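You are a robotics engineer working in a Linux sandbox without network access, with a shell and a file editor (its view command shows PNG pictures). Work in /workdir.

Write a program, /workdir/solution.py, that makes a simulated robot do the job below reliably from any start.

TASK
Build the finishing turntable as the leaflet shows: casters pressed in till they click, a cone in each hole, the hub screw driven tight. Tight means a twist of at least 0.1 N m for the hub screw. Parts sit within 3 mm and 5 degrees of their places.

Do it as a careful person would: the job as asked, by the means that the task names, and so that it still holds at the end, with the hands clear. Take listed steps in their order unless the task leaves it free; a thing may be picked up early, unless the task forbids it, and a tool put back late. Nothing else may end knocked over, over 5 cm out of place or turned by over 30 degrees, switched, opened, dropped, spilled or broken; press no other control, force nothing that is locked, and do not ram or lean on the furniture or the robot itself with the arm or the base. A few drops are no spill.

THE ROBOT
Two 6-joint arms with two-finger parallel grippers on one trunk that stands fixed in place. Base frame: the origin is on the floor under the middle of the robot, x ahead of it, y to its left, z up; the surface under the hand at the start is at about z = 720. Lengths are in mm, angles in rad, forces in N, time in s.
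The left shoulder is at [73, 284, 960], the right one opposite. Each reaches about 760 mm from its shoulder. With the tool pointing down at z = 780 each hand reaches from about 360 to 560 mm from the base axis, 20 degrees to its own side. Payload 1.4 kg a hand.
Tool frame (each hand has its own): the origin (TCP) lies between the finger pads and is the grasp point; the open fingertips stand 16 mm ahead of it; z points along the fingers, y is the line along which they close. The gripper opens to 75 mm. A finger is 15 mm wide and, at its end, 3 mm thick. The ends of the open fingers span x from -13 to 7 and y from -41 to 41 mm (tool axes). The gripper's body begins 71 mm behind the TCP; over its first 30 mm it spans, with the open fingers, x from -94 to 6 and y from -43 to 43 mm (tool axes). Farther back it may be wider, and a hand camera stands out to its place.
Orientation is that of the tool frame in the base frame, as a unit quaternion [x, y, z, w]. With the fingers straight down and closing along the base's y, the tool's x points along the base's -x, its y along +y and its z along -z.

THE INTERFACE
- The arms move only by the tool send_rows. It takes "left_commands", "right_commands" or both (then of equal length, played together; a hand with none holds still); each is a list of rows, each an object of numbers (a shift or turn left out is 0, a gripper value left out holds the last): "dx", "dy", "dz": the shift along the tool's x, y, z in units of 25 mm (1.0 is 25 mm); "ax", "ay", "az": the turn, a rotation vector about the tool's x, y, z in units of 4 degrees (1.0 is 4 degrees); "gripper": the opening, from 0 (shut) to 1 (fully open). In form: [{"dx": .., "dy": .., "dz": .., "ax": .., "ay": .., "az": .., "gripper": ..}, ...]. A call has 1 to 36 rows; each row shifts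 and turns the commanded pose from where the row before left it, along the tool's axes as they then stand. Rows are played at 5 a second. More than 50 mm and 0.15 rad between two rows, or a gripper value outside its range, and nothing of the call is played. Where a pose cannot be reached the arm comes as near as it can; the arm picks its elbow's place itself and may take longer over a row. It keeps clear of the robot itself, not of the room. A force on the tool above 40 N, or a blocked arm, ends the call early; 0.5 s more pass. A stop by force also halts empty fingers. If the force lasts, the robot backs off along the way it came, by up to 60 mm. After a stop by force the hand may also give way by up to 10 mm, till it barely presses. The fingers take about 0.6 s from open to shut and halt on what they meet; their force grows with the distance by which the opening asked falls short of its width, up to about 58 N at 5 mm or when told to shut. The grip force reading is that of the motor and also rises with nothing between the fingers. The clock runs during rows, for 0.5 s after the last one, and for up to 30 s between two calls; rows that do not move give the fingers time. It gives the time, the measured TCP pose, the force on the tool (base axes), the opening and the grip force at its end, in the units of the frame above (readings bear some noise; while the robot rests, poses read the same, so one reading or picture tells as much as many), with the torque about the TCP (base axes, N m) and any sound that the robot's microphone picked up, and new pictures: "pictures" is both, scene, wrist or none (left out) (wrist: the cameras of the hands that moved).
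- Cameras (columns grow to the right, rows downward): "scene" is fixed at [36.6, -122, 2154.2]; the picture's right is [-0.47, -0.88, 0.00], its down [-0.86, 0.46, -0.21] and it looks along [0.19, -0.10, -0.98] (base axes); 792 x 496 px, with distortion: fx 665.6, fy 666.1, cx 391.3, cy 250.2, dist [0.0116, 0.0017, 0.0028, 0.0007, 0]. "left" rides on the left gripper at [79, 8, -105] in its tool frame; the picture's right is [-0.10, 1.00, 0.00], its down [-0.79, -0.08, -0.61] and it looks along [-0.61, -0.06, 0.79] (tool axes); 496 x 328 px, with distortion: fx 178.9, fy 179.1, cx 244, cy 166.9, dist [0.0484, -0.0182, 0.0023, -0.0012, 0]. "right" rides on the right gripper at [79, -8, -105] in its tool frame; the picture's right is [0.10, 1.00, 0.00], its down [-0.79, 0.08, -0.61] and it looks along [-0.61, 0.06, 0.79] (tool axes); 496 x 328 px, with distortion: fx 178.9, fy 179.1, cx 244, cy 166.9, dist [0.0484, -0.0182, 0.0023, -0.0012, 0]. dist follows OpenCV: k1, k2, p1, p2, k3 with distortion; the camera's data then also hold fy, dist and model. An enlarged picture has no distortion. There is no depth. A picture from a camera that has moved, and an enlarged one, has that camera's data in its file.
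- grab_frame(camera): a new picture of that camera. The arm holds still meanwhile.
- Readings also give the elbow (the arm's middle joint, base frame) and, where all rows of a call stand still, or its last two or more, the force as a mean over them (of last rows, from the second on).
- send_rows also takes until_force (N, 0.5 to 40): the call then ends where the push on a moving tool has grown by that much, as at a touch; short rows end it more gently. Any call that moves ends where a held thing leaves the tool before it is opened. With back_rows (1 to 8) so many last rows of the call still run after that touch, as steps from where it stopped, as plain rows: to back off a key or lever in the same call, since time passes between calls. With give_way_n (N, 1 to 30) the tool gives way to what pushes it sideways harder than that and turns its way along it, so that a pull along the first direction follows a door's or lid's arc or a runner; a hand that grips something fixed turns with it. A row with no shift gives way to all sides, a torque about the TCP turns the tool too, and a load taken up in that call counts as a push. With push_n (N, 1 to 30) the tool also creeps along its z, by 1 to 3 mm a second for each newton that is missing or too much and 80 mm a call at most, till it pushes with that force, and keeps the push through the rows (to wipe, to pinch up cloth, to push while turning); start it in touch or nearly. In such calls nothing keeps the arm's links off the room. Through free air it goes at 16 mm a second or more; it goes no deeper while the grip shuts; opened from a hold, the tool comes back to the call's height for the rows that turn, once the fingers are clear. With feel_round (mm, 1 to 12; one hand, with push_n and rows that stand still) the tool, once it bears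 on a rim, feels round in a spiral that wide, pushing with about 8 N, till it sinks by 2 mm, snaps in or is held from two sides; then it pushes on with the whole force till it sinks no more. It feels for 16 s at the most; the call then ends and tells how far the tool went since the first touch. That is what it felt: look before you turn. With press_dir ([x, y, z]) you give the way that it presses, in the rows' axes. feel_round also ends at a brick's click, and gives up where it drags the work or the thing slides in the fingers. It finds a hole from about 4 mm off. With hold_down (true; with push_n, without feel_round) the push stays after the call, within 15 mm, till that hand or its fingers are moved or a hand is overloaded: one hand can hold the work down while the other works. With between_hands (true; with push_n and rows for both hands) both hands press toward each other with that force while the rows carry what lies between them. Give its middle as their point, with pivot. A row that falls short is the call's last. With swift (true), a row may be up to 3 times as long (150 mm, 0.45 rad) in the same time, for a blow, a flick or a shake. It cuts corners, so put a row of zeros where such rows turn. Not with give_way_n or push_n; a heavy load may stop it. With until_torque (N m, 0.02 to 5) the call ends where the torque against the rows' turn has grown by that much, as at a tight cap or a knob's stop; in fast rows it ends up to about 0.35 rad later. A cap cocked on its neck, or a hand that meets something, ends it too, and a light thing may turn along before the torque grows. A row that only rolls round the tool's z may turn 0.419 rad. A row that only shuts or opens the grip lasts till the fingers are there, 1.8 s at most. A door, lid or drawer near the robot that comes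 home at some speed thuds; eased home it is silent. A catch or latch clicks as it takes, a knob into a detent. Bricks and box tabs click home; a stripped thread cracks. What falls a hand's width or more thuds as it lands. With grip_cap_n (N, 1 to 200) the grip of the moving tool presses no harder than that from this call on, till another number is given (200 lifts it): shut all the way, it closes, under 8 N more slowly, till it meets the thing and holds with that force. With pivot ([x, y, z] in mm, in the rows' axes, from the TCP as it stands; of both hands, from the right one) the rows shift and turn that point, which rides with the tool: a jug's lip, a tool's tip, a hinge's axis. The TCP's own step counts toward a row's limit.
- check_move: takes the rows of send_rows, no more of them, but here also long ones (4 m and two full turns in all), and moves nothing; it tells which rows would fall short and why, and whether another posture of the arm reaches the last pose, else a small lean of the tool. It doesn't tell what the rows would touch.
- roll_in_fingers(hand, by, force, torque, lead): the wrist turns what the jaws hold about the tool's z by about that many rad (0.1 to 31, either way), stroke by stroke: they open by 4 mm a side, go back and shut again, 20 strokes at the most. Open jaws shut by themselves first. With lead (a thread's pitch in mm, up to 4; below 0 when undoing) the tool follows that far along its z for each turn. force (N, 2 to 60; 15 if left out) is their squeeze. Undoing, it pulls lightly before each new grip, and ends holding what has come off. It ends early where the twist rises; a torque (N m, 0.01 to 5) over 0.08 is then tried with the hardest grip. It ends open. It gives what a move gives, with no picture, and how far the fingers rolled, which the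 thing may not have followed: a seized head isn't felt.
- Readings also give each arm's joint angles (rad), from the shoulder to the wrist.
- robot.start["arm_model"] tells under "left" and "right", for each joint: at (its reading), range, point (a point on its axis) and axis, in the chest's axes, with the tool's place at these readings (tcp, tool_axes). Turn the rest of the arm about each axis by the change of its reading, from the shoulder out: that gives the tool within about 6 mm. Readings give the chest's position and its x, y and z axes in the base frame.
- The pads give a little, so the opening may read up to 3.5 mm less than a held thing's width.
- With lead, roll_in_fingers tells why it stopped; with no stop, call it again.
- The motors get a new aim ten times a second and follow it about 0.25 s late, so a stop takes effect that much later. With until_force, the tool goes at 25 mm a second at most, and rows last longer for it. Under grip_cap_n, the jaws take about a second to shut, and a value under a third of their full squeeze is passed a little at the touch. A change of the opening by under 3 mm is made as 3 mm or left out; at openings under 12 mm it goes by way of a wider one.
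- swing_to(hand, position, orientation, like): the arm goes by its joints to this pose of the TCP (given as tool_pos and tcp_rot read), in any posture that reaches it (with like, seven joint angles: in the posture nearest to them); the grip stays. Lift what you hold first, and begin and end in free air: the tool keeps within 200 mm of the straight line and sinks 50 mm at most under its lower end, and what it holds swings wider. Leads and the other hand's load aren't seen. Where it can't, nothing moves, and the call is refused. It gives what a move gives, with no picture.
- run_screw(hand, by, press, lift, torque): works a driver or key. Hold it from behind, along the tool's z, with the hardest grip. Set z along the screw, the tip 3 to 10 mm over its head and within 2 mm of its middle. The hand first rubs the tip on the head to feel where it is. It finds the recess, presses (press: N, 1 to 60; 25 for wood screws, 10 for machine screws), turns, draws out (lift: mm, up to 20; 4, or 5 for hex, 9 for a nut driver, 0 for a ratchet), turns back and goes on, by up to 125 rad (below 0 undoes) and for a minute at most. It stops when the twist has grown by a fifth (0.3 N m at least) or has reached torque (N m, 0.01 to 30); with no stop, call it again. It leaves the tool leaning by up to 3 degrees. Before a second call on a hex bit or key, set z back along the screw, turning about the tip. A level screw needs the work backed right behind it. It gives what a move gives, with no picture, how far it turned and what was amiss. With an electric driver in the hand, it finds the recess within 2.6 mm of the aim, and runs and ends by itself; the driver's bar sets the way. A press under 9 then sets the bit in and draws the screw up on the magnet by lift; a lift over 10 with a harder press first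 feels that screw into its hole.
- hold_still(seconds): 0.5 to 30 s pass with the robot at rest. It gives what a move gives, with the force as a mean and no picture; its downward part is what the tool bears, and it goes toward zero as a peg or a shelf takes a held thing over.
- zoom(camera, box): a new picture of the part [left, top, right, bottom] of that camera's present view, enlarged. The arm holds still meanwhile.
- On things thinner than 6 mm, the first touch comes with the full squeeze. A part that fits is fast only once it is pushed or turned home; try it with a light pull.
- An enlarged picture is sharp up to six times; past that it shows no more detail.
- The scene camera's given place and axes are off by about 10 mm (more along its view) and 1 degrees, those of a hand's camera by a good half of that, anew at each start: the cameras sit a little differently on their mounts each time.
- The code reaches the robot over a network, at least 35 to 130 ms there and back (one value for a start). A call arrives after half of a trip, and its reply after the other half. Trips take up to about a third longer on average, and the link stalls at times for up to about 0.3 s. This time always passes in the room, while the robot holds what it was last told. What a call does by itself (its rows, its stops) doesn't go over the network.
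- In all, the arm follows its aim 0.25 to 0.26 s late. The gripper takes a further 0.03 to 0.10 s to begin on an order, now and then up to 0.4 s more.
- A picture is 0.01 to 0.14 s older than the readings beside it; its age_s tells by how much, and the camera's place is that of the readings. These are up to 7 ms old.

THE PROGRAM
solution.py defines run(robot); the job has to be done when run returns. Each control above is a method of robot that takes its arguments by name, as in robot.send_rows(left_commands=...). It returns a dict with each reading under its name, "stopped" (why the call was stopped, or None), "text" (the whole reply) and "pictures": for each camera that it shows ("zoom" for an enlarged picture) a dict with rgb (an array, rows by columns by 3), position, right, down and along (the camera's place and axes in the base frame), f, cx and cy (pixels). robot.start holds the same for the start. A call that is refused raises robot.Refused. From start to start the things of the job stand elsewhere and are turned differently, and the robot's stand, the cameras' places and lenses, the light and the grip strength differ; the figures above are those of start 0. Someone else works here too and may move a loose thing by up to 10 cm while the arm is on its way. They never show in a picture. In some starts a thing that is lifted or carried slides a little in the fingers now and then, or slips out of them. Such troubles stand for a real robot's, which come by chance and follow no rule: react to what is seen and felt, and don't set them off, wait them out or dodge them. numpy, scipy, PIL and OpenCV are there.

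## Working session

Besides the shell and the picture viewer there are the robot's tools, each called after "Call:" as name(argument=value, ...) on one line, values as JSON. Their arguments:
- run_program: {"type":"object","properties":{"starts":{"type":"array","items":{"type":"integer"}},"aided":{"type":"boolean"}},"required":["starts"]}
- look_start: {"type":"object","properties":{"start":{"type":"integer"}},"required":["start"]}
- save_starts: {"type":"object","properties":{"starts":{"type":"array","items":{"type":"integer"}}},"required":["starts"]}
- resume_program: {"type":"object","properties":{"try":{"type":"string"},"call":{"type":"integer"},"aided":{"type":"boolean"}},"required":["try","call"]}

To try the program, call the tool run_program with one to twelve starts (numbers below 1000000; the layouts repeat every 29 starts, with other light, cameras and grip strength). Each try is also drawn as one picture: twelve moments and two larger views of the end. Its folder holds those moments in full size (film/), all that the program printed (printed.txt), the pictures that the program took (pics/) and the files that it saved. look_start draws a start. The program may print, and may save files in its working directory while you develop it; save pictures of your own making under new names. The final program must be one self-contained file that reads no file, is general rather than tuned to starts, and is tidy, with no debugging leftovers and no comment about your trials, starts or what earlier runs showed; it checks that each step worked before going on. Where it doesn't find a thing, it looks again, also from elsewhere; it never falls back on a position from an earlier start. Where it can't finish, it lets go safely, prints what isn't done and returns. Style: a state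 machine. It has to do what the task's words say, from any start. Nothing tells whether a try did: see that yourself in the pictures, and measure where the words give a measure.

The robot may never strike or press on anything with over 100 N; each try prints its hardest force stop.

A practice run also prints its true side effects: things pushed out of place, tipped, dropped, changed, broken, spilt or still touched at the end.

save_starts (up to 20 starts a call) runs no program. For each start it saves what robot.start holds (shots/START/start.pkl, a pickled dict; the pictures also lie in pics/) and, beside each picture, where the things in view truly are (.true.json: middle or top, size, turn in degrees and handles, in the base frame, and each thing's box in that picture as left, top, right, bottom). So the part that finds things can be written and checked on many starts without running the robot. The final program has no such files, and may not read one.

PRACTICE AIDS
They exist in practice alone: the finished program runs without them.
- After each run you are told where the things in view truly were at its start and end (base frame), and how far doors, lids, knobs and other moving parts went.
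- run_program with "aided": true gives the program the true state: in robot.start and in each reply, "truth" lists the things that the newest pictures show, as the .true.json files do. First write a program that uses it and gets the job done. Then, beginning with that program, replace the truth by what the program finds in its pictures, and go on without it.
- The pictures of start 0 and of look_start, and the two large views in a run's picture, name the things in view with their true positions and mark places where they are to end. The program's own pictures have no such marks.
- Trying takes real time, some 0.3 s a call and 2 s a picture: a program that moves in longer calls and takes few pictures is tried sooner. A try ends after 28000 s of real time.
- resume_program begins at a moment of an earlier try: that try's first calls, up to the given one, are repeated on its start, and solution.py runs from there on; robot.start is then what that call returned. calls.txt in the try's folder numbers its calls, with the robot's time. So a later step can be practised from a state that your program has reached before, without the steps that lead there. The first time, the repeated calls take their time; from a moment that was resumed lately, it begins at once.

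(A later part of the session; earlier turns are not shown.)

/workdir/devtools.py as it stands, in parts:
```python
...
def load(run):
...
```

```bash
cd /workdir && cat src/e_calibration.py src/f_plates.py
```

```text
# ---------------------------------------------------------------- calibration of the arms

def gravity_torques(points, axes, tool):
    """Torque (N m) of the links' weight about each joint."""
    hand = points[..., 4, :] + 70 * tool[..., :3, 2]
    middles = [(points[..., k, :] + points[..., k + 1, :]) / 2 for k in (1, 2, 3)] + [points[..., 4, :], hand]
    torques = np.zeros(points.shape[:-1])
    for last, (middle, mass) in enumerate(zip(middles, (1.47, 0.98, 0.47, 0.4, 0.6)), 2):
        moment = np.cross(middle[..., None, :] - points[..., :last, :], [0, 0, -9.81e-3 * mass])
        torques[..., :last] += (moment * axes[..., :last, :]).sum(-1)
    return torques


class Calibration:
    """Where the hands and their cameras truly are, learnt from pictures of the wooden plates.

    Per arm: joint offsets, sag under gravity, gear play, the stand's tilt and shift, and the
    camera's turn and shift on its mount. Each resting place of a plate is solved for as well."""

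    MEAN = np.r_[np.zeros(6), 0, .0007, .001, .01, .015, 0, -.003, -.002, -.0005, -.001, -.001, -.001,
                 0, -.01, 0, np.zeros(9)]
    SPREAD = np.r_[.012, .012, .012, .06, .03, .05, 1e-6, .001, .002, .007, .012, 1e-6, np.full(6, .0008),
                   .007, .006, 1e-6, 12, 6, 8, np.full(3, .008), np.full(3, 8.0)]
    SIZE = len(MEAN)
    JOINT_NOISE = 0.0007

    def __init__(self, mounts):
        self.nominal = mounts
        self.values = {hand: self.MEAN.copy() for hand in SIDES}
        self.fingers = {}
        self.spots, self.rests, self.sightings = [], [], []

    def mount(self, hand):
        return nudged(self.nominal[hand], self.values[hand][24:])

    def tool_in_camera(self, hand):
        T = inverse(self.mount(hand))
        return placed(T, self.fingers.get(hand, place(T)))

    def find_fingers(self, hand, views):
        """Measure where the fingers are in front of their camera; tells how well their edges fit."""
        views = [view.alone() for view in views]
        start = self.tool_in_camera(hand)
        across = np.arange(-14, 14.1, 1.4)
        offsets = grid(across, across, [0.0]) + np.arange(-28, 28.1, 4)[:, None, None] * unit(place(start))
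        poses = shift(*offsets.reshape(-1, 3).T) @ start
        scores = sum(edge_score(FINGERS.edges(view, start), poses, view, 1.2) for view in views)
        fit = fit_pose(FINGERS, poses[scores.argmax()], views, spread_matrix(0.3, 8), (2.0, 1.2, 0.8, 0.5), start)
        self.fingers[hand] = place(fit.pose)
        return fit.support

    def frames(self, hand, q, play):
        value, side = self.values[hand], SIDES[hand]
        torques = gravity_torques(*joint_frames(side, q))
        points, axes, flange = joint_frames(side, q + value[:6] + value[6:12] * torques + value[12:18] * play)
        stand = nudged(shift(*shoulder(side)), value[18:24]) @ shift(*-shoulder(side))
        return carry(stand, points), axes @ stand[:3, :3].T, stand @ flange, torques

    def camera(self, hand, q, play):
        return self.frames(hand, q, play)[2] @ self.mount(hand)

    def tool(self, hand, q, play=0.0):
        return self.camera(hand, q, play) @ self.tool_in_camera(hand)

    def joints(self, hand, T, rounds=4):
        """The joint readings at which the tool truly has the pose(s) T."""
        side = SIDES[hand]
        q = joints_for(side, T)
        for _ in range(rounds):
            q = joints_for(side, T @ inverse(self.tool(hand, q)) @ forward(side, q))
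        return q

    def slack(self, hand):
        """How much farther the joints must be read to have moved, owing to their play."""
        return -self.values[hand][12:18]

    def locate(self, view):
        view.pose = self.camera(view.hand, view.q, view.play)
        view.tool = view.pose @ self.tool_in_camera(view.hand)
        margin = 1.0 if view.hand in self.fingers else 4.0
        view.clear = 1 - view.paint(view.blank(), FINGERS.hulls(view.tool, view.opening, margin))

    def new_spot(self, pose, height):
        """Note a plate lying level at the given height; gives the number of that resting place."""
        self.spots.append(pose)
        self.rests.append(height)
        return len(self.spots) - 1

    def add(self, view, spot, fit):
        frame = np.kron(np.eye(2), view.pose[:3, :3])
        self.sightings.append((view.hand, view.q, view.play, spot, inverse(view.pose) @ fit.pose,
                               frame.T @ fit.information @ frame))

    def _arm_equations(self, hand, start, H, g):
        sightings = [s for s in self.sightings if s[0] == hand]
        if not sightings:
            return
        plays = np.array([s[2] for s in sightings])
        frames = zip(*self.frames(hand, np.array([s[1] for s in sightings]), plays))
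        mount = self.mount(hand)
        for (_, _, play, spot, seen, information), (points, axes, flange, torques) in zip(sightings, frames):
            camera = flange @ mount
            implied = camera @ seen

            def turning(about, through):
                return np.c_[about, np.cross(about, place(implied) - through)].T

            def moving(along):
                return np.r_[np.zeros((3, 3)), along]

            joints, R = turning(axes, points), flange[:3, :3]
            J = np.c_[joints, joints * torques, joints * play, turning(np.eye(3), points[0]), moving(np.eye(3)),
                      turning(R.T, place(camera)), moving(R), -np.eye(6)]
            frame = np.kron(np.eye(2), camera[:3, :3])
            information = frame @ information @ frame.T
            noise = self.JOINT_NOISE ** 2 * joints @ joints.T + np.diag([1e-6] * 3 + [0.04] * 3)
            weight = information @ np.linalg.inv(np.eye(6) + noise @ information)
            gap = step_between(self.spots[spot], implied)
            yield np.r_[start:start + self.SIZE, 2 * self.SIZE + 6 * spot + np.arange(6)], J, weight, gap

    def solve(self, rounds=2, strict=True):
        count = 2 * self.SIZE + 6 * len(self.spots)
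        for _ in range(rounds):
            H, g = np.zeros((count, count)), np.zeros(count)

            def add(columns, J, weight, gap):
                H[np.ix_(columns, columns)] += J.T @ weight @ J
                g[columns] -= J.T @ weight @ gap

            for start, hand in zip((0, self.SIZE), SIDES):
                own = start + np.arange(self.SIZE)
                add(own, np.eye(self.SIZE), np.diag(self.SPREAD ** -2), self.values[hand] - self.MEAN)
                if hand in self.fingers:
                    tcp = carry(self.mount(hand), self.fingers[hand][None])[0]
                    J = np.c_[np.cross(np.eye(3), tcp - place(self.mount(hand))).T, np.eye(3)]
                    add(own[24:], J, np.eye(3) / 0.8 ** 2, tcp)
                for columns, J, weight, gap in self._arm_equations(hand, start, H, g):
                    add(columns, J, weight / (1 + gap @ weight @ gap / 15 * strict), gap)
            for spot, (pose, height) in enumerate(zip(self.spots, self.rests)):
                gap = np.r_[np.cross([0, 0, 1], pose[:3, 2]), 0, 0, pose[2, 3] - height]
                loose = 1.0 if height == TABLE else 5.0
                add(2 * self.SIZE + 6 * spot + np.arange(6), np.eye(6),
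                    spread_matrix((0.03 * loose, 0.03 * loose, 90), (300, 300, 0.1 * loose)), gap)
            step = np.linalg.solve(H, g)
            for start, hand in zip((0, self.SIZE), SIDES):
                self.values[hand] += step[start:start + self.SIZE]
            self.spots = [nudged(pose, s) for pose, s in zip(self.spots, step[2 * self.SIZE:].reshape(-1, 6))]
# ---------------------------------------------------------------- finding the wooden plates

def find_holes(view, height):
    """Dark round spots in wood, as rows of x, y and radius on a level plane."""
    red = view.smooth[..., 0]
    size = int(np.clip(26 * view.scale(view.at_height(view.size / 2, height)), 25, 121)) | 1
    around = cv2.morphologyEx(red, cv2.MORPH_CLOSE, np.ones((size, size), np.uint8))
    dark = ((red < 0.66 * around) & (around > 50) & (view.clear > 0)).astype(np.uint8)
    holes = []
    for contour in cv2.findContours(dark, cv2.RETR_LIST, cv2.CHAIN_APPROX_NONE)[0]:
        if not 8 <= len(contour) <= 4 * size:
            continue
        rim = view.at_height(contour[:, 0], height)[:, :2]
        middle = (rim.min(0) + rim.max(0)) / 2
        radii = length(rim - middle)
        radius = radii.mean() + 0.5 / view.scale(np.r_[middle, height])
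        if 2.5 < radius < 11.5 and radii.std() < 0.22 * radius:
            holes.append(np.r_[middle, radius])
    return np.array(holes).reshape(-1, 3)


def match_holes(plate, holes, least):
    """Ways to lay a plate's hole pattern on found holes: (pattern indices, found holes, heading, middle)."""
    found = holes[abs(holes[:, 2] / plate.hole_radius - 1) < 0.3]
    if not least <= len(found) <= 40:
        return []
    spots, pattern = found[:, 0] + 1j * found[:, 1], plate.holes[:, 0] + 1j * plate.holes[:, 1]
    i, j = np.triu_indices(len(spots), 1)
    a, b = np.nonzero(~np.eye(len(pattern), dtype=bool))
    factor = (spots[j] - spots[i])[:, None] / (pattern[b] - pattern[a])
    middle = spots[i][:, None] - factor * pattern[a]
    fits = abs(abs(factor) - 1) < 0.14
    factor, middle = factor[fits], middle[fits]
    gaps = abs((middle[:, None] + factor[:, None] * pattern)[..., None] - spots)
    near = gaps.min(2) < 7.0
    matches = []
    for k in np.argsort(-(near * (1 - gaps.min(2) / 30)).sum(1)):
        if near[k].sum() < least or len(matches) == 3:
            break
        if all(abs(middle[k] - other[3]) > 20 for other in matches):
            matches.append((np.nonzero(near[k])[0], found[gaps[k].argmin(1)[near[k]]], np.angle(factor[k]), middle[k]))
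    return matches


def find_plate(plate, view, holes, height, spread=(4.0, 15.0)):
    """The best fit of a plate whose underside is at about the given height, or None."""
    best = None
    prior = spread_matrix((spread[0], spread[0], 60), (100, 100, spread[1]))
    for indices, found, heading, middle in match_holes(plate, holes, 4):
        pixels = view.project(np.c_[found[:, :2], np.full(len(found), height + plate.thickness)])
        level = T = leaning([middle.real, middle.imag, height], np.degrees(heading), 0)
        points = np.array([plate.hole(index) for index in indices])
        for _ in range(4):
            gap = (pixels - view.project(carry(T, points))).ravel()
            J = np.array([(view.project(carry(nudged(T, 1e-4 * e), points)) - pixels).ravel() + gap
                          for e in np.eye(6)]).T / 1e-4
            T = nudged(T, np.linalg.solve(J.T @ J + prior, J.T @ gap + prior @ step_between(T, level)))
        square = len(plate.half) == 2 and plate.half[0] == plate.half[1]
        for angle in (0, 60, 120) if square else (0,):
            start = T @ turn(2, np.radians(angle))
            fit = fit_pose(plate, start, [view], prior, (2.5, 1.5, 1.0), level @ turn(2, np.radians(angle)))
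            if fit.in_sight > 0.45 and fit.support > 0.55 and (best is None or fit.support > best.support):
                best = fit
    return best
```

```bash
cd /workdir && cat exp/common.py data.py devtools.py dev/rec.py build.py show.py o.sh
```

```text
class W: pass
def setup(robot):
    w=W(); st=robot.start
    w.cal=cal=Calibration({h:inverse(read_pose(st,h))@picture_pose(st['pictures'][h]) for h in SIDES})
    w.arms={h:Arm(robot,h,cal) for h in SIDES}
    w.base=Plate('base',(86,86),20,ring(64,0,6)[:,:2],8); w.plat=Plate('platter',(92,),12,ring(70,0,6)[:,:2],4)
    w.plates=[w.base,w.plat,Plate('ct',(48,78),18,tray_holes(54),8.8),Plate('kt',(53,88),18,tray_holes(60),4.8)]
    w.spot={}; w.views=[]
    for a in w.arms.values(): a.swing(park(a))
    for a in w.arms.values():
        for x,y,z,p in ((298,370,990,3),(510,370,960,18),(510,110,960,18),(298,110,990,3)):
            jmove(a,joints_for(a.side,hand_pose([x,y*a.side,z],0,p)))
            w.views.append(a.picture([120,0,368,162]))
            if y>300 and a.side<0: w.views.append(a.picture([0,0,248,162]))
        jmove(a,park(a))
    for h in SIDES: cal.find_fingers(h,[v for v in w.views if v.hand==h])
    sight(w,w.views)
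    for a in w.arms.values():
        new=[]
        if 'base' not in w.spot: w.spot['base']=cal.new_spot(shift(*[t for t in st['truth'] if 'base' in t['name']][0]['centre'][:2],720),TABLE); print('base from truth')
        c=place(cal.spots[w.spot['base']])+[0,0,20]
        for dy,p,g in ((-55,10,42),(55,10,20),(0,32,68)):
            T=viewpoint(a,c,310,dy,p,880)
            if T is None: print('none',dy); continue
            goto(a,T,opening=g); new.append(a.look(c,125))
        jmove(a,park(a),75); w.views+=new
        cal.find_fingers(a.hand,[v for v in w.views if v.hand==a.hand])
    cal.sightings=[]; sight(w,w.views)
    G=np.array([step_between(cal.spots[s],cal.camera(h,q,pl)@Z) for h,q,pl,s,Z,I in cal.sightings])
    print('calibrated',robot.t,len(G),np.degrees(G[:,:3]).std(0),G[:,3:].std(0))
    for v in w.views: cal.locate(v); keep('survey',v)
    _pk.dump((cal.values,cal.fingers,cal.spots,w.spot,cal.nominal),open('cal.pkl','wb'))
    return w
def viewpoint(a,c,dist,dy,p,zmin):
    az=np.degrees(np.arctan2(c[1]-300*a.side,c[0]-60))
    for dd in (0,40,80,120):
      for pp in (p,p+8,p+16,p+24):
        T=hand_pose([0,0,0],az+dy,pp); T=placed(T,c-T[:3,:3]@(np.array([-0.45,0,0.893])*(dist+dd)+[79,0,-105]))
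        if T[2,3]<zmin: T=raised(T,zmin-T[2,3])
        if joint_room(joints_for(a.side,T))>0.08 and 260<T[0,3]<560: return T
def park(a): return joints_for(a.side,hand_pose([298,370*a.side,990],0,3))
def jmove(a,q,opening=None):
    s=step_between(forward(a.side,a.q),forward(a.side,q))
    f=eased(max(length(s[3:])/40,abs(q-a.q).max()/0.12,length(s[:3])/.12))
    return a.follow(a.q+f[:,None]*(q-a.q),opening)
def goto(a,T,opening=None): return jmove(a,a.joints(T),opening)
def sight(w,views):
    cal=w.cal
    for v in views:
        cal.locate(v); H=find_holes(v,TABLE+18)
        for p in w.plates:
            f=find_plate(p,v,H,TABLE)
            if f:
                if p.name not in w.spot or not any(s[3]==w.spot[p.name] for s in cal.sightings): w.spot[p.name]=cal.new_spot(f.pose,TABLE)
                n=6 if p is w.plat else 2
                k=min(range(n),key=lambda k:length(step_between(cal.spots[w.spot[p.name]],f.pose@turn(2,k*2*np.pi/n))[:3])); f.pose=f.pose@turn(2,k*2*np.pi/n)
                cal.add(v,w.spot[p.name],f)
    cal.solve(3,False); cal.solve(2)
def truth_to_world(w,robot):
    t={t['name']:t for t in robot.start['truth']}; b=t['turntable base']; B=w.cal.spots[w.spot['base']]
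    d=(np.degrees(np.arctan2(B[1,0],B[0,0]))-b['yaw']+90)%180-90
    return shift(*place(B)[:2])@turn(2,np.radians(d))@shift(-b['centre'][0],-b['centre'][1])
def settle(a,T,point=(0,0,0),tol=0.6,n=6,verbose=True):
    P=np.array([point],float)
    for it in range(n+1):
        e=carry(T,P)[0]-carry(a.pose,P)[0]
        if verbose: print('   settle',e,np.degrees(step_between(a.pose,T)[:3]))
        if it==n or (length(e[:2])<tol and abs(e[2])<1.2): break
        pts,axes,_=joint_frames(a.side,a.q); at=carry(forward(a.side,a.q),P)[0]
        J=np.r_[np.cross(axes,at-pts).T,axes.T]; Wt=np.array([1,1,.5,25,25,15.]); e6=np.r_[e,step_between(a.pose,T)[:3]]
        gap=a.order-a.q; best=None
        for m in grid(*[[0,1]]*6)[1:].astype(bool):
            A=J[:,m]*Wt[:,None]; d=np.zeros(6); d[m]=np.linalg.lstsq(A,e6*Wt,rcond=None)[0]
            same=gap*np.sign(d)>0.5*a.LAG
            sig=np.where(same,1,1.5)*np.array([1.5,3,4,2.5,2,2])*1e-3
            cost=np.sum(((J@d-e6)*Wt)**2)+np.sum((J[:,m]*Wt[:,None]*sig[m])**2)
            if best is None or cost<best[0]: best=(cost,m,d,same)
        _,m,d,same=best
        order=np.where(m,np.where(same,a.order+d,a.q+d+np.sign(d)*0.8*a.LAG),a.order)
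        a.send([order]*3)
def find_red(views):
    A=np.zeros((3,3)); b=np.zeros(3)
    for v in views:
        c=v.smooth; m=(c[...,0]>3*c[...,1])&(c[...,0]>60); ys,xs=np.nonzero(m); r=v.rays([xs.mean(),ys.mean()]); P=np.eye(3)-np.outer(r,r); A+=P; b+=P@v.eye
    return np.linalg.solve(A,b)
from t1 import *
import glob,os,json
def dataset():
    for run in sorted(glob.glob('runs/009*'))[1:]:
        st,mounts,V=views(os.path.basename(run)); cal=Calibration(mounts); cal.values,cal.fingers,cal.spots,spot=pickle.load(open(run+'/cal.pkl','rb'))
        for v in V: cal.locate(v)
        tr=st['truth']; A=np.array([[t['centre'][0]+1j*t['centre'][1] for t in tr if t['name']=='turntable '+n][0] for n in('base','platter')])
        B=np.array([complex(*place(cal.spots[spot[n]])[:2]) for n in('base','platter')]); f=(B[1]-B[0])/(A[1]-A[0]); f/=abs(f)
        for t in tr:
            z=(complex(*t['centre'][:2])-A[0])*f+B[0]; t['c']=np.array([z.real,z.imag,t['centre'][2]])
        yield run[9:],V,cal,spot,tr
import pickle, cv2, numpy as np, glob
from mont import mont
np.set_printoptions(precision=2,suppress=True,linewidth=200)
def source(): return '\n\n'.join(open(f).read() for f in sorted(glob.glob('/workdir/src/*.py')))
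def load(run):
    out=[]
    with open(f'/workdir/runs/{run}/log.pkl','rb') as f:
        while True:
            try: n,k,r=pickle.load(f)
            except Exception: break
            if n!='start' and isinstance(r,dict):
                for p in r.get('pictures',{}).values(): p['rgb']=cv2.imdecode(p['rgb'],1)
            out.append((n,k,r))
    return out
def kept(run,View):
    out=[]
    with open(f'/workdir/runs/{run}/views.pkl','rb') as f:
        while True:
            try: t=pickle.load(f)
            except Exception: break
            p=dict(t[1],rgb=cv2.imdecode(t[1]['rgb'],1)); v=View(p,*t[2:6]); v.pose,v.tool=t[6:8]; v.tag=t[0]; v.more=t[8]; out.append(v)
    return out
def replay(run,ns):
    "yields call index, hand, order, q, previous q, reply, kwargs while the command is known"
    g=lambda n: ns[n]; R=g('Rotation'); cmd={}; prev={}
    for i,(n,k,r) in enumerate(load(run)):
        if isinstance(r,str) or n=='start': continue
        hs=[]
        if n=='swing_to': h=k['hand']; cmd[h]=g('forward')(g('SIDES')[h],np.delete(k['like'],2)); hs=[h]
        if n=='run_screw': cmd.pop(k['hand'],None)
        if n=='send_rows':
            for h in g('SIDES'):
                if h+'_commands' in k and h in cmd:
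                    if r['stopped'] or 'push_n' in k: del cmd[h]; continue
                    for row in k[h+'_commands']:
                        cmd[h]=cmd[h]@g('nudged')(np.eye(4),np.r_[np.radians([row.get(a,0)*4 for a in('ax','ay','az')]),[row.get(a,0)*25 for a in('dx','dy','dz')]])
                    hs.append(h)
        for h in hs:
            s=g('SIDES')[h]; q=g('joints_for')(s,g('read_pose')(r,h)); yield i,h,g('joints_for')(s,cmd[h]),q,prev.get(h,q),r,k; prev[h]=q
# ---- development harness
import pickle as _pk, sys as _sys, time as _time, traceback as _tb
np.set_printoptions(precision=2, suppress=True, linewidth=200)
class Recorder:
    def __init__(s, robot):
        s._r = robot; s.Refused = robot.Refused; s.start = robot.start; s.n = 0; s.t = 0.0; s.truth = robot.start.get('truth')
        s._f = open('log.pkl', 'wb'); _pk.dump(('start', {}, robot.start), s._f)
    def __getattr__(s, name):
        fn = getattr(s._r, name)
        def call(**k):
            try: r = fn(**k)
            except s.Refused as e:
                _pk.dump((name, k, str(e)), s._f); s._f.flush(); print('REFUSED', name, e); raise
            s.n += 1; s.t = r.get('time_s', s.t); s.last = r
            if 'truth' in r and r['truth']: s.truth = r['truth']
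            d = dict(r)
            if 'pictures' in d: d['pictures'] = {c: dict(p, rgb=cv2.imencode('.png', p['rgb'])[1]) for c, p in r['pictures'].items()}
            _pk.dump((name, k, d), s._f); s._f.flush()
            return r
        return call
def extra(reply):
    keys=('time_s','left_','right_','chest','truth')
    return ' | '.join(l for l in reply['text'].split('\n') if not l.startswith(keys))
def keep(tag, view, **more):
    with open('views.pkl','ab') as f:
        _pk.dump((tag, dict(rgb=cv2.imencode('.png', view.rgb)[1], f=view.focal, cx=view.centre[0], cy=view.centre[1]), view.hand, view.q, view.play, view.opening, view.pose, view.tool, more), f)
def run(robot):
    _sys.stdout=open('out.txt','w',buffering=1)
    robot=Recorder(robot)
    try: go(robot)
    except Exception: _tb.print_exc(file=_sys.stdout)
import sys,glob
from devtools import source
s=source()
if len(sys.argv)>1: s+='\n\n'+open('dev/rec.py').read()+''.join('\n\n'+open(f).read() for f in sys.argv[1:])
open('solution.py','w').write(s); compile(s,'solution.py','exec'); print(len(s.split('\n')),'lines')
import sys
from devtools import *
exec(source())
run=sys.argv[1]; tags=sys.argv[2].split(','); cols=int(sys.argv[3]) if len(sys.argv)>3 else 4
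ims=[]
for v in kept(run,View):
    if v.tag in tags or (tags==['-'] and v.tag!='survey'):
        im=np.ascontiguousarray(v.rgb[...,::-1]); cv2.putText(im,v.tag,(4,14),0,.5,(0,255,255)); ims.append(im)
if len(sys.argv)>4: ims=eval('ims['+sys.argv[4]+']')
mont('view/a.png',ims,cols,(420,274))
sed 's/  */ /g; s/\(\.[0-9]\)[0-9]*/\1/g; s/| right joints allow[^]]*]//; s/| left joints allow[^]]*]//' runs/$1/out.txt | cut -c1-${2:-400}
```

View /workdir/start0/pics/000_scene.png

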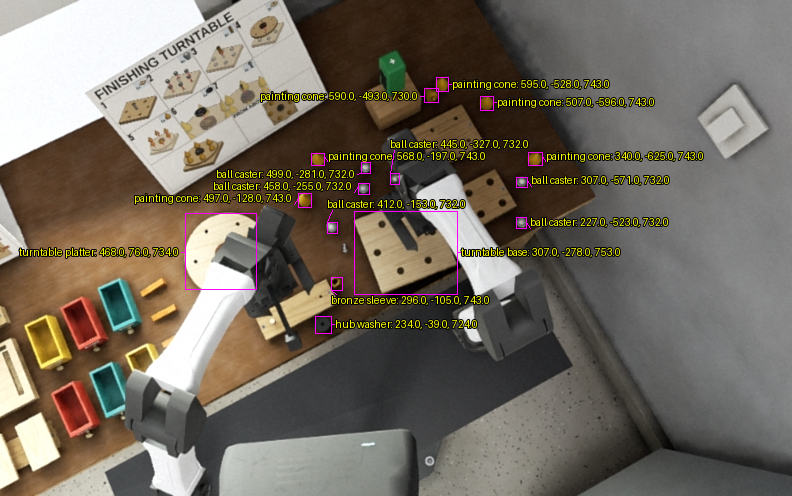

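```bash
cd /workdir && git add -A src exp dev *.py *.md *.sh >/dev/null 2>&1; git commit -qm "infrastructure" ; cat t1.py | head -20; python - <<'E'
import pickle,json,glob
st=pickle.load(open('shots/9/start.pkl','rb'))
print(st.keys())
for f in sorted(glob.glob('shots/9/pics/*.true.json')):
    t=json.load(open(f)); print(f, len(t) if isinstance(t,list) else t.keys())
t=json.load(open(sorted(glob.glob('shots/9/pics/*scene.true.json'))[0]))
for x in (t if isinstance(t,list) else t['things']): print(x)
E
ls runs
```

```text
from devtools import *
exec(source())
def views(run):
    L=load(run); st=L[0][2]; last=st; out=[]
    tool=lambda r,h: placed(np.block([[Rotation.from_quat(r[h+'_tcp_rot']).as_matrix(),np.zeros((3,1))],[np.array([[0,0,0,1]])]]),r[h+'_tool_pos'])
    mounts={h:inverse(tool(st,h))@picture_pose(st['pictures'][h]) for h in SIDES}
    cmd={}
    for n,k,r in L[1:]:
        if isinstance(r,str): continue
        if n=='swing_to': cmd[k['hand']]=np.delete(k['like'],2)
        if 'time_s' in r: last=r
        if n=='zoom':
            h=k['camera']; p=r['pictures']['zoom']; q=joints_for(SIDES[h],picture_pose(p)@inverse(mounts[h]))
            out.append(View(p,h,q,np.tanh((cmd[h]-q)/0.004),last[h+'_grip_width']))
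    return st,mounts,out
if __name__=='__main__':
    st,mounts,V=views('009_start9'); cal=Calibration(mounts)
    base=Plate('base',(86,86),20,ring(64,0,6)[:,:2],8); plat=Plate('platter',(92,),12,ring(70,0,6)[:,:2],4)
    spot={}
    for i,v in enumerate(V):
dict_keys(['stopped', 'text', 'time_s', 'left_tool_pos', 'left_tcp_rot', 'left_contact_force', 'left_ft_torque', 'left_grip_width', 'left_grasp_force', 'left_joint angles', 'left_elbow', 'right_tool_pos', 'right_tcp_rot', 'right_contact_force', 'right_ft_torque', 'right_grip_width', 'right_grasp_force', 'right_joint angles', 'right_elbow', 'chest position', 'chest axes', 'pictures', 'arm_model'])
shots/9/pics/000_left.true.json dict_keys(['time_s', 'things'])
shots/9/pics/000_right.true.json dict_keys(['time_s', 'things'])
shots/9/pics/000_scene.true.json dict_keys(['time_s', 'things'])
{'name': 'turntable base', 'centre': [541.0, -92.0, 753.0], 'size': [172.0, 172.0, 67.0], 'yaw': -101.0, 'tilt': 0, 'foot_top_z': [720.0, 787.0], 'box': [369, 177, 458, 265]}
{'name': 'bronze sleeve', 'centre': [412.0, 231.0, 743.0], 'size': [20.0, 20.0, 46.0], 'yaw': 57.0, 'tilt': 0, 'foot_top_z': [720.0, 766.0], 'box': [252, 309, 268, 321]}
{'name': 'turntable platter', 'centre': [556.0, 165.0, 734.0], 'size': [184.0, 184.0, 28.0], 'yaw': -86.0, 'tilt': 0, 'foot_top_z': [720.0, 748.0], 'box': [237, 191, 332, 284]}
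{'name': 'hub washer', 'centre': [373.0, -76.0, 724.0], 'size': [34.0, 34.0, 9.0], 'yaw': 78.0, 'tilt': 0, 'foot_top_z': [720.0, 729.0], 'box': [413, 298, 431, 316]}
{'name': 'painting cone', 'centre': [533.0, -212.0, 730.0], 'size': [28.0, 28.0, 46.0], 'yaw': 151.0, 'tilt': 115, 'foot_top_z': [703.0, 758.0], 'box': [463, 206, 486, 220]}
{'name': 'painting cone', 'centre': [331.0, -332.0, 743.0], 'size': [28.0, 28.0, 46.0], 'yaw': -64.0, 'tilt': 0, 'foot_top_z': [720.0, 766.0], 'box': [549, 296, 565, 311]}
{'name': 'painting cone', 'centre': [333.0, -223.0, 743.0], 'size': [28.0, 28.0, 46.0], 'yaw': 178.0, 'tilt': 0, 'foot_top_z': [720.0, 766.0], 'box': [494, 306, 509, 321]}
{'name': 'painting cone', 'centre': [604.0, -497.0, 730.0], 'size': [28.0, 28.0, 46.0], 'yaw': -15.0, 'tilt': 115, 'foot_top_z': [703.0, 758.0], 'box': [595, 148, 615, 163]}
{'name': 'painting cone', 'centre': [597.0, -250.0, 743.0], 'size': [28.0, 28.0, 46.0], 'yaw': 121.0, 'tilt': 0, 'foot_top_z': [720.0, 766.0], 'box': [479, 173, 495, 187]}
{'name': 'painting cone', 'centre': [399.0, -208.0, 743.0], 'size': [28.0, 28.0, 46.0], 'yaw': 42.0, 'tilt': 0, 'foot_top_z': [720.0, 766.0], 'box': [479, 274, 495, 288]}
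{'name': 'ball caster', 'centre': [341.0, -278.0, 731.0], 'size': [22.0, 22.0, 24.0], 'yaw': 105.0, 'tilt': 72, 'foot_top_z': [713.0, 749.0], 'box': [522, 296, 535, 310]}
{'name': 'ball caster', 'centre': [494.0, -331.0, 732.0], 'size': [22.0, 22.0, 24.0], 'yaw': -40.0, 'tilt': 0, 'foot_top_z': [720.0, 744.0], 'box': [532, 216, 544, 228]}
{'name': 'ball caster', 'centre': [437.0, -490.0, 732.0], 'size': [22.0, 22.0, 24.0], 'yaw': -170.0, 'tilt': 0, 'foot_top_z': [720.0, 744.0], 'box': [617, 230, 631, 241]}
{'name': 'ball caster', 'centre': [367.0, -128.0, 732.0], 'size': [22.0, 22.0, 24.0], 'yaw': -153.0, 'tilt': 0, 'foot_top_z': [720.0, 744.0], 'box': [444, 299, 455, 311]}
{'name': 'ball caster', 'centre': [482.0, -261.0, 732.0], 'size': [22.0, 22.0, 24.0], 'yaw': -141.0, 'tilt': 0, 'foot_top_z': [720.0, 744.0], 'box': [499, 228, 511, 241]}
{'name': 'ball caster', 'centre': [482.0, -418.0, 732.0], 'size': [22.0, 22.0, 24.0], 'yaw': -167.0, 'tilt': 0, 'foot_top_z': [720.0, 744.0], 'box': [577, 214, 589, 226]}
002_start1
004_start4
005_start4
006_start1
006_start4
006_start7
007_start1
007_start14
007_start2
008_start16
008_start25
009_start0
009_start11
009_start13
009_start14
009_start17
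009_start18
009_start2
009_start22
009_start25
009_start26
009_start4
009_start9
010_start14
010_start2
010_start9
011_start2
011_start9
012_start9bash: git: command not found
```

```bash
cd /workdir && python show.py 010_start9 survey 4 && ls view
```

```text
a.png
b.png
m0.png
m12.png
m16.png
m4.png
m8.png
pnp.pkl
```

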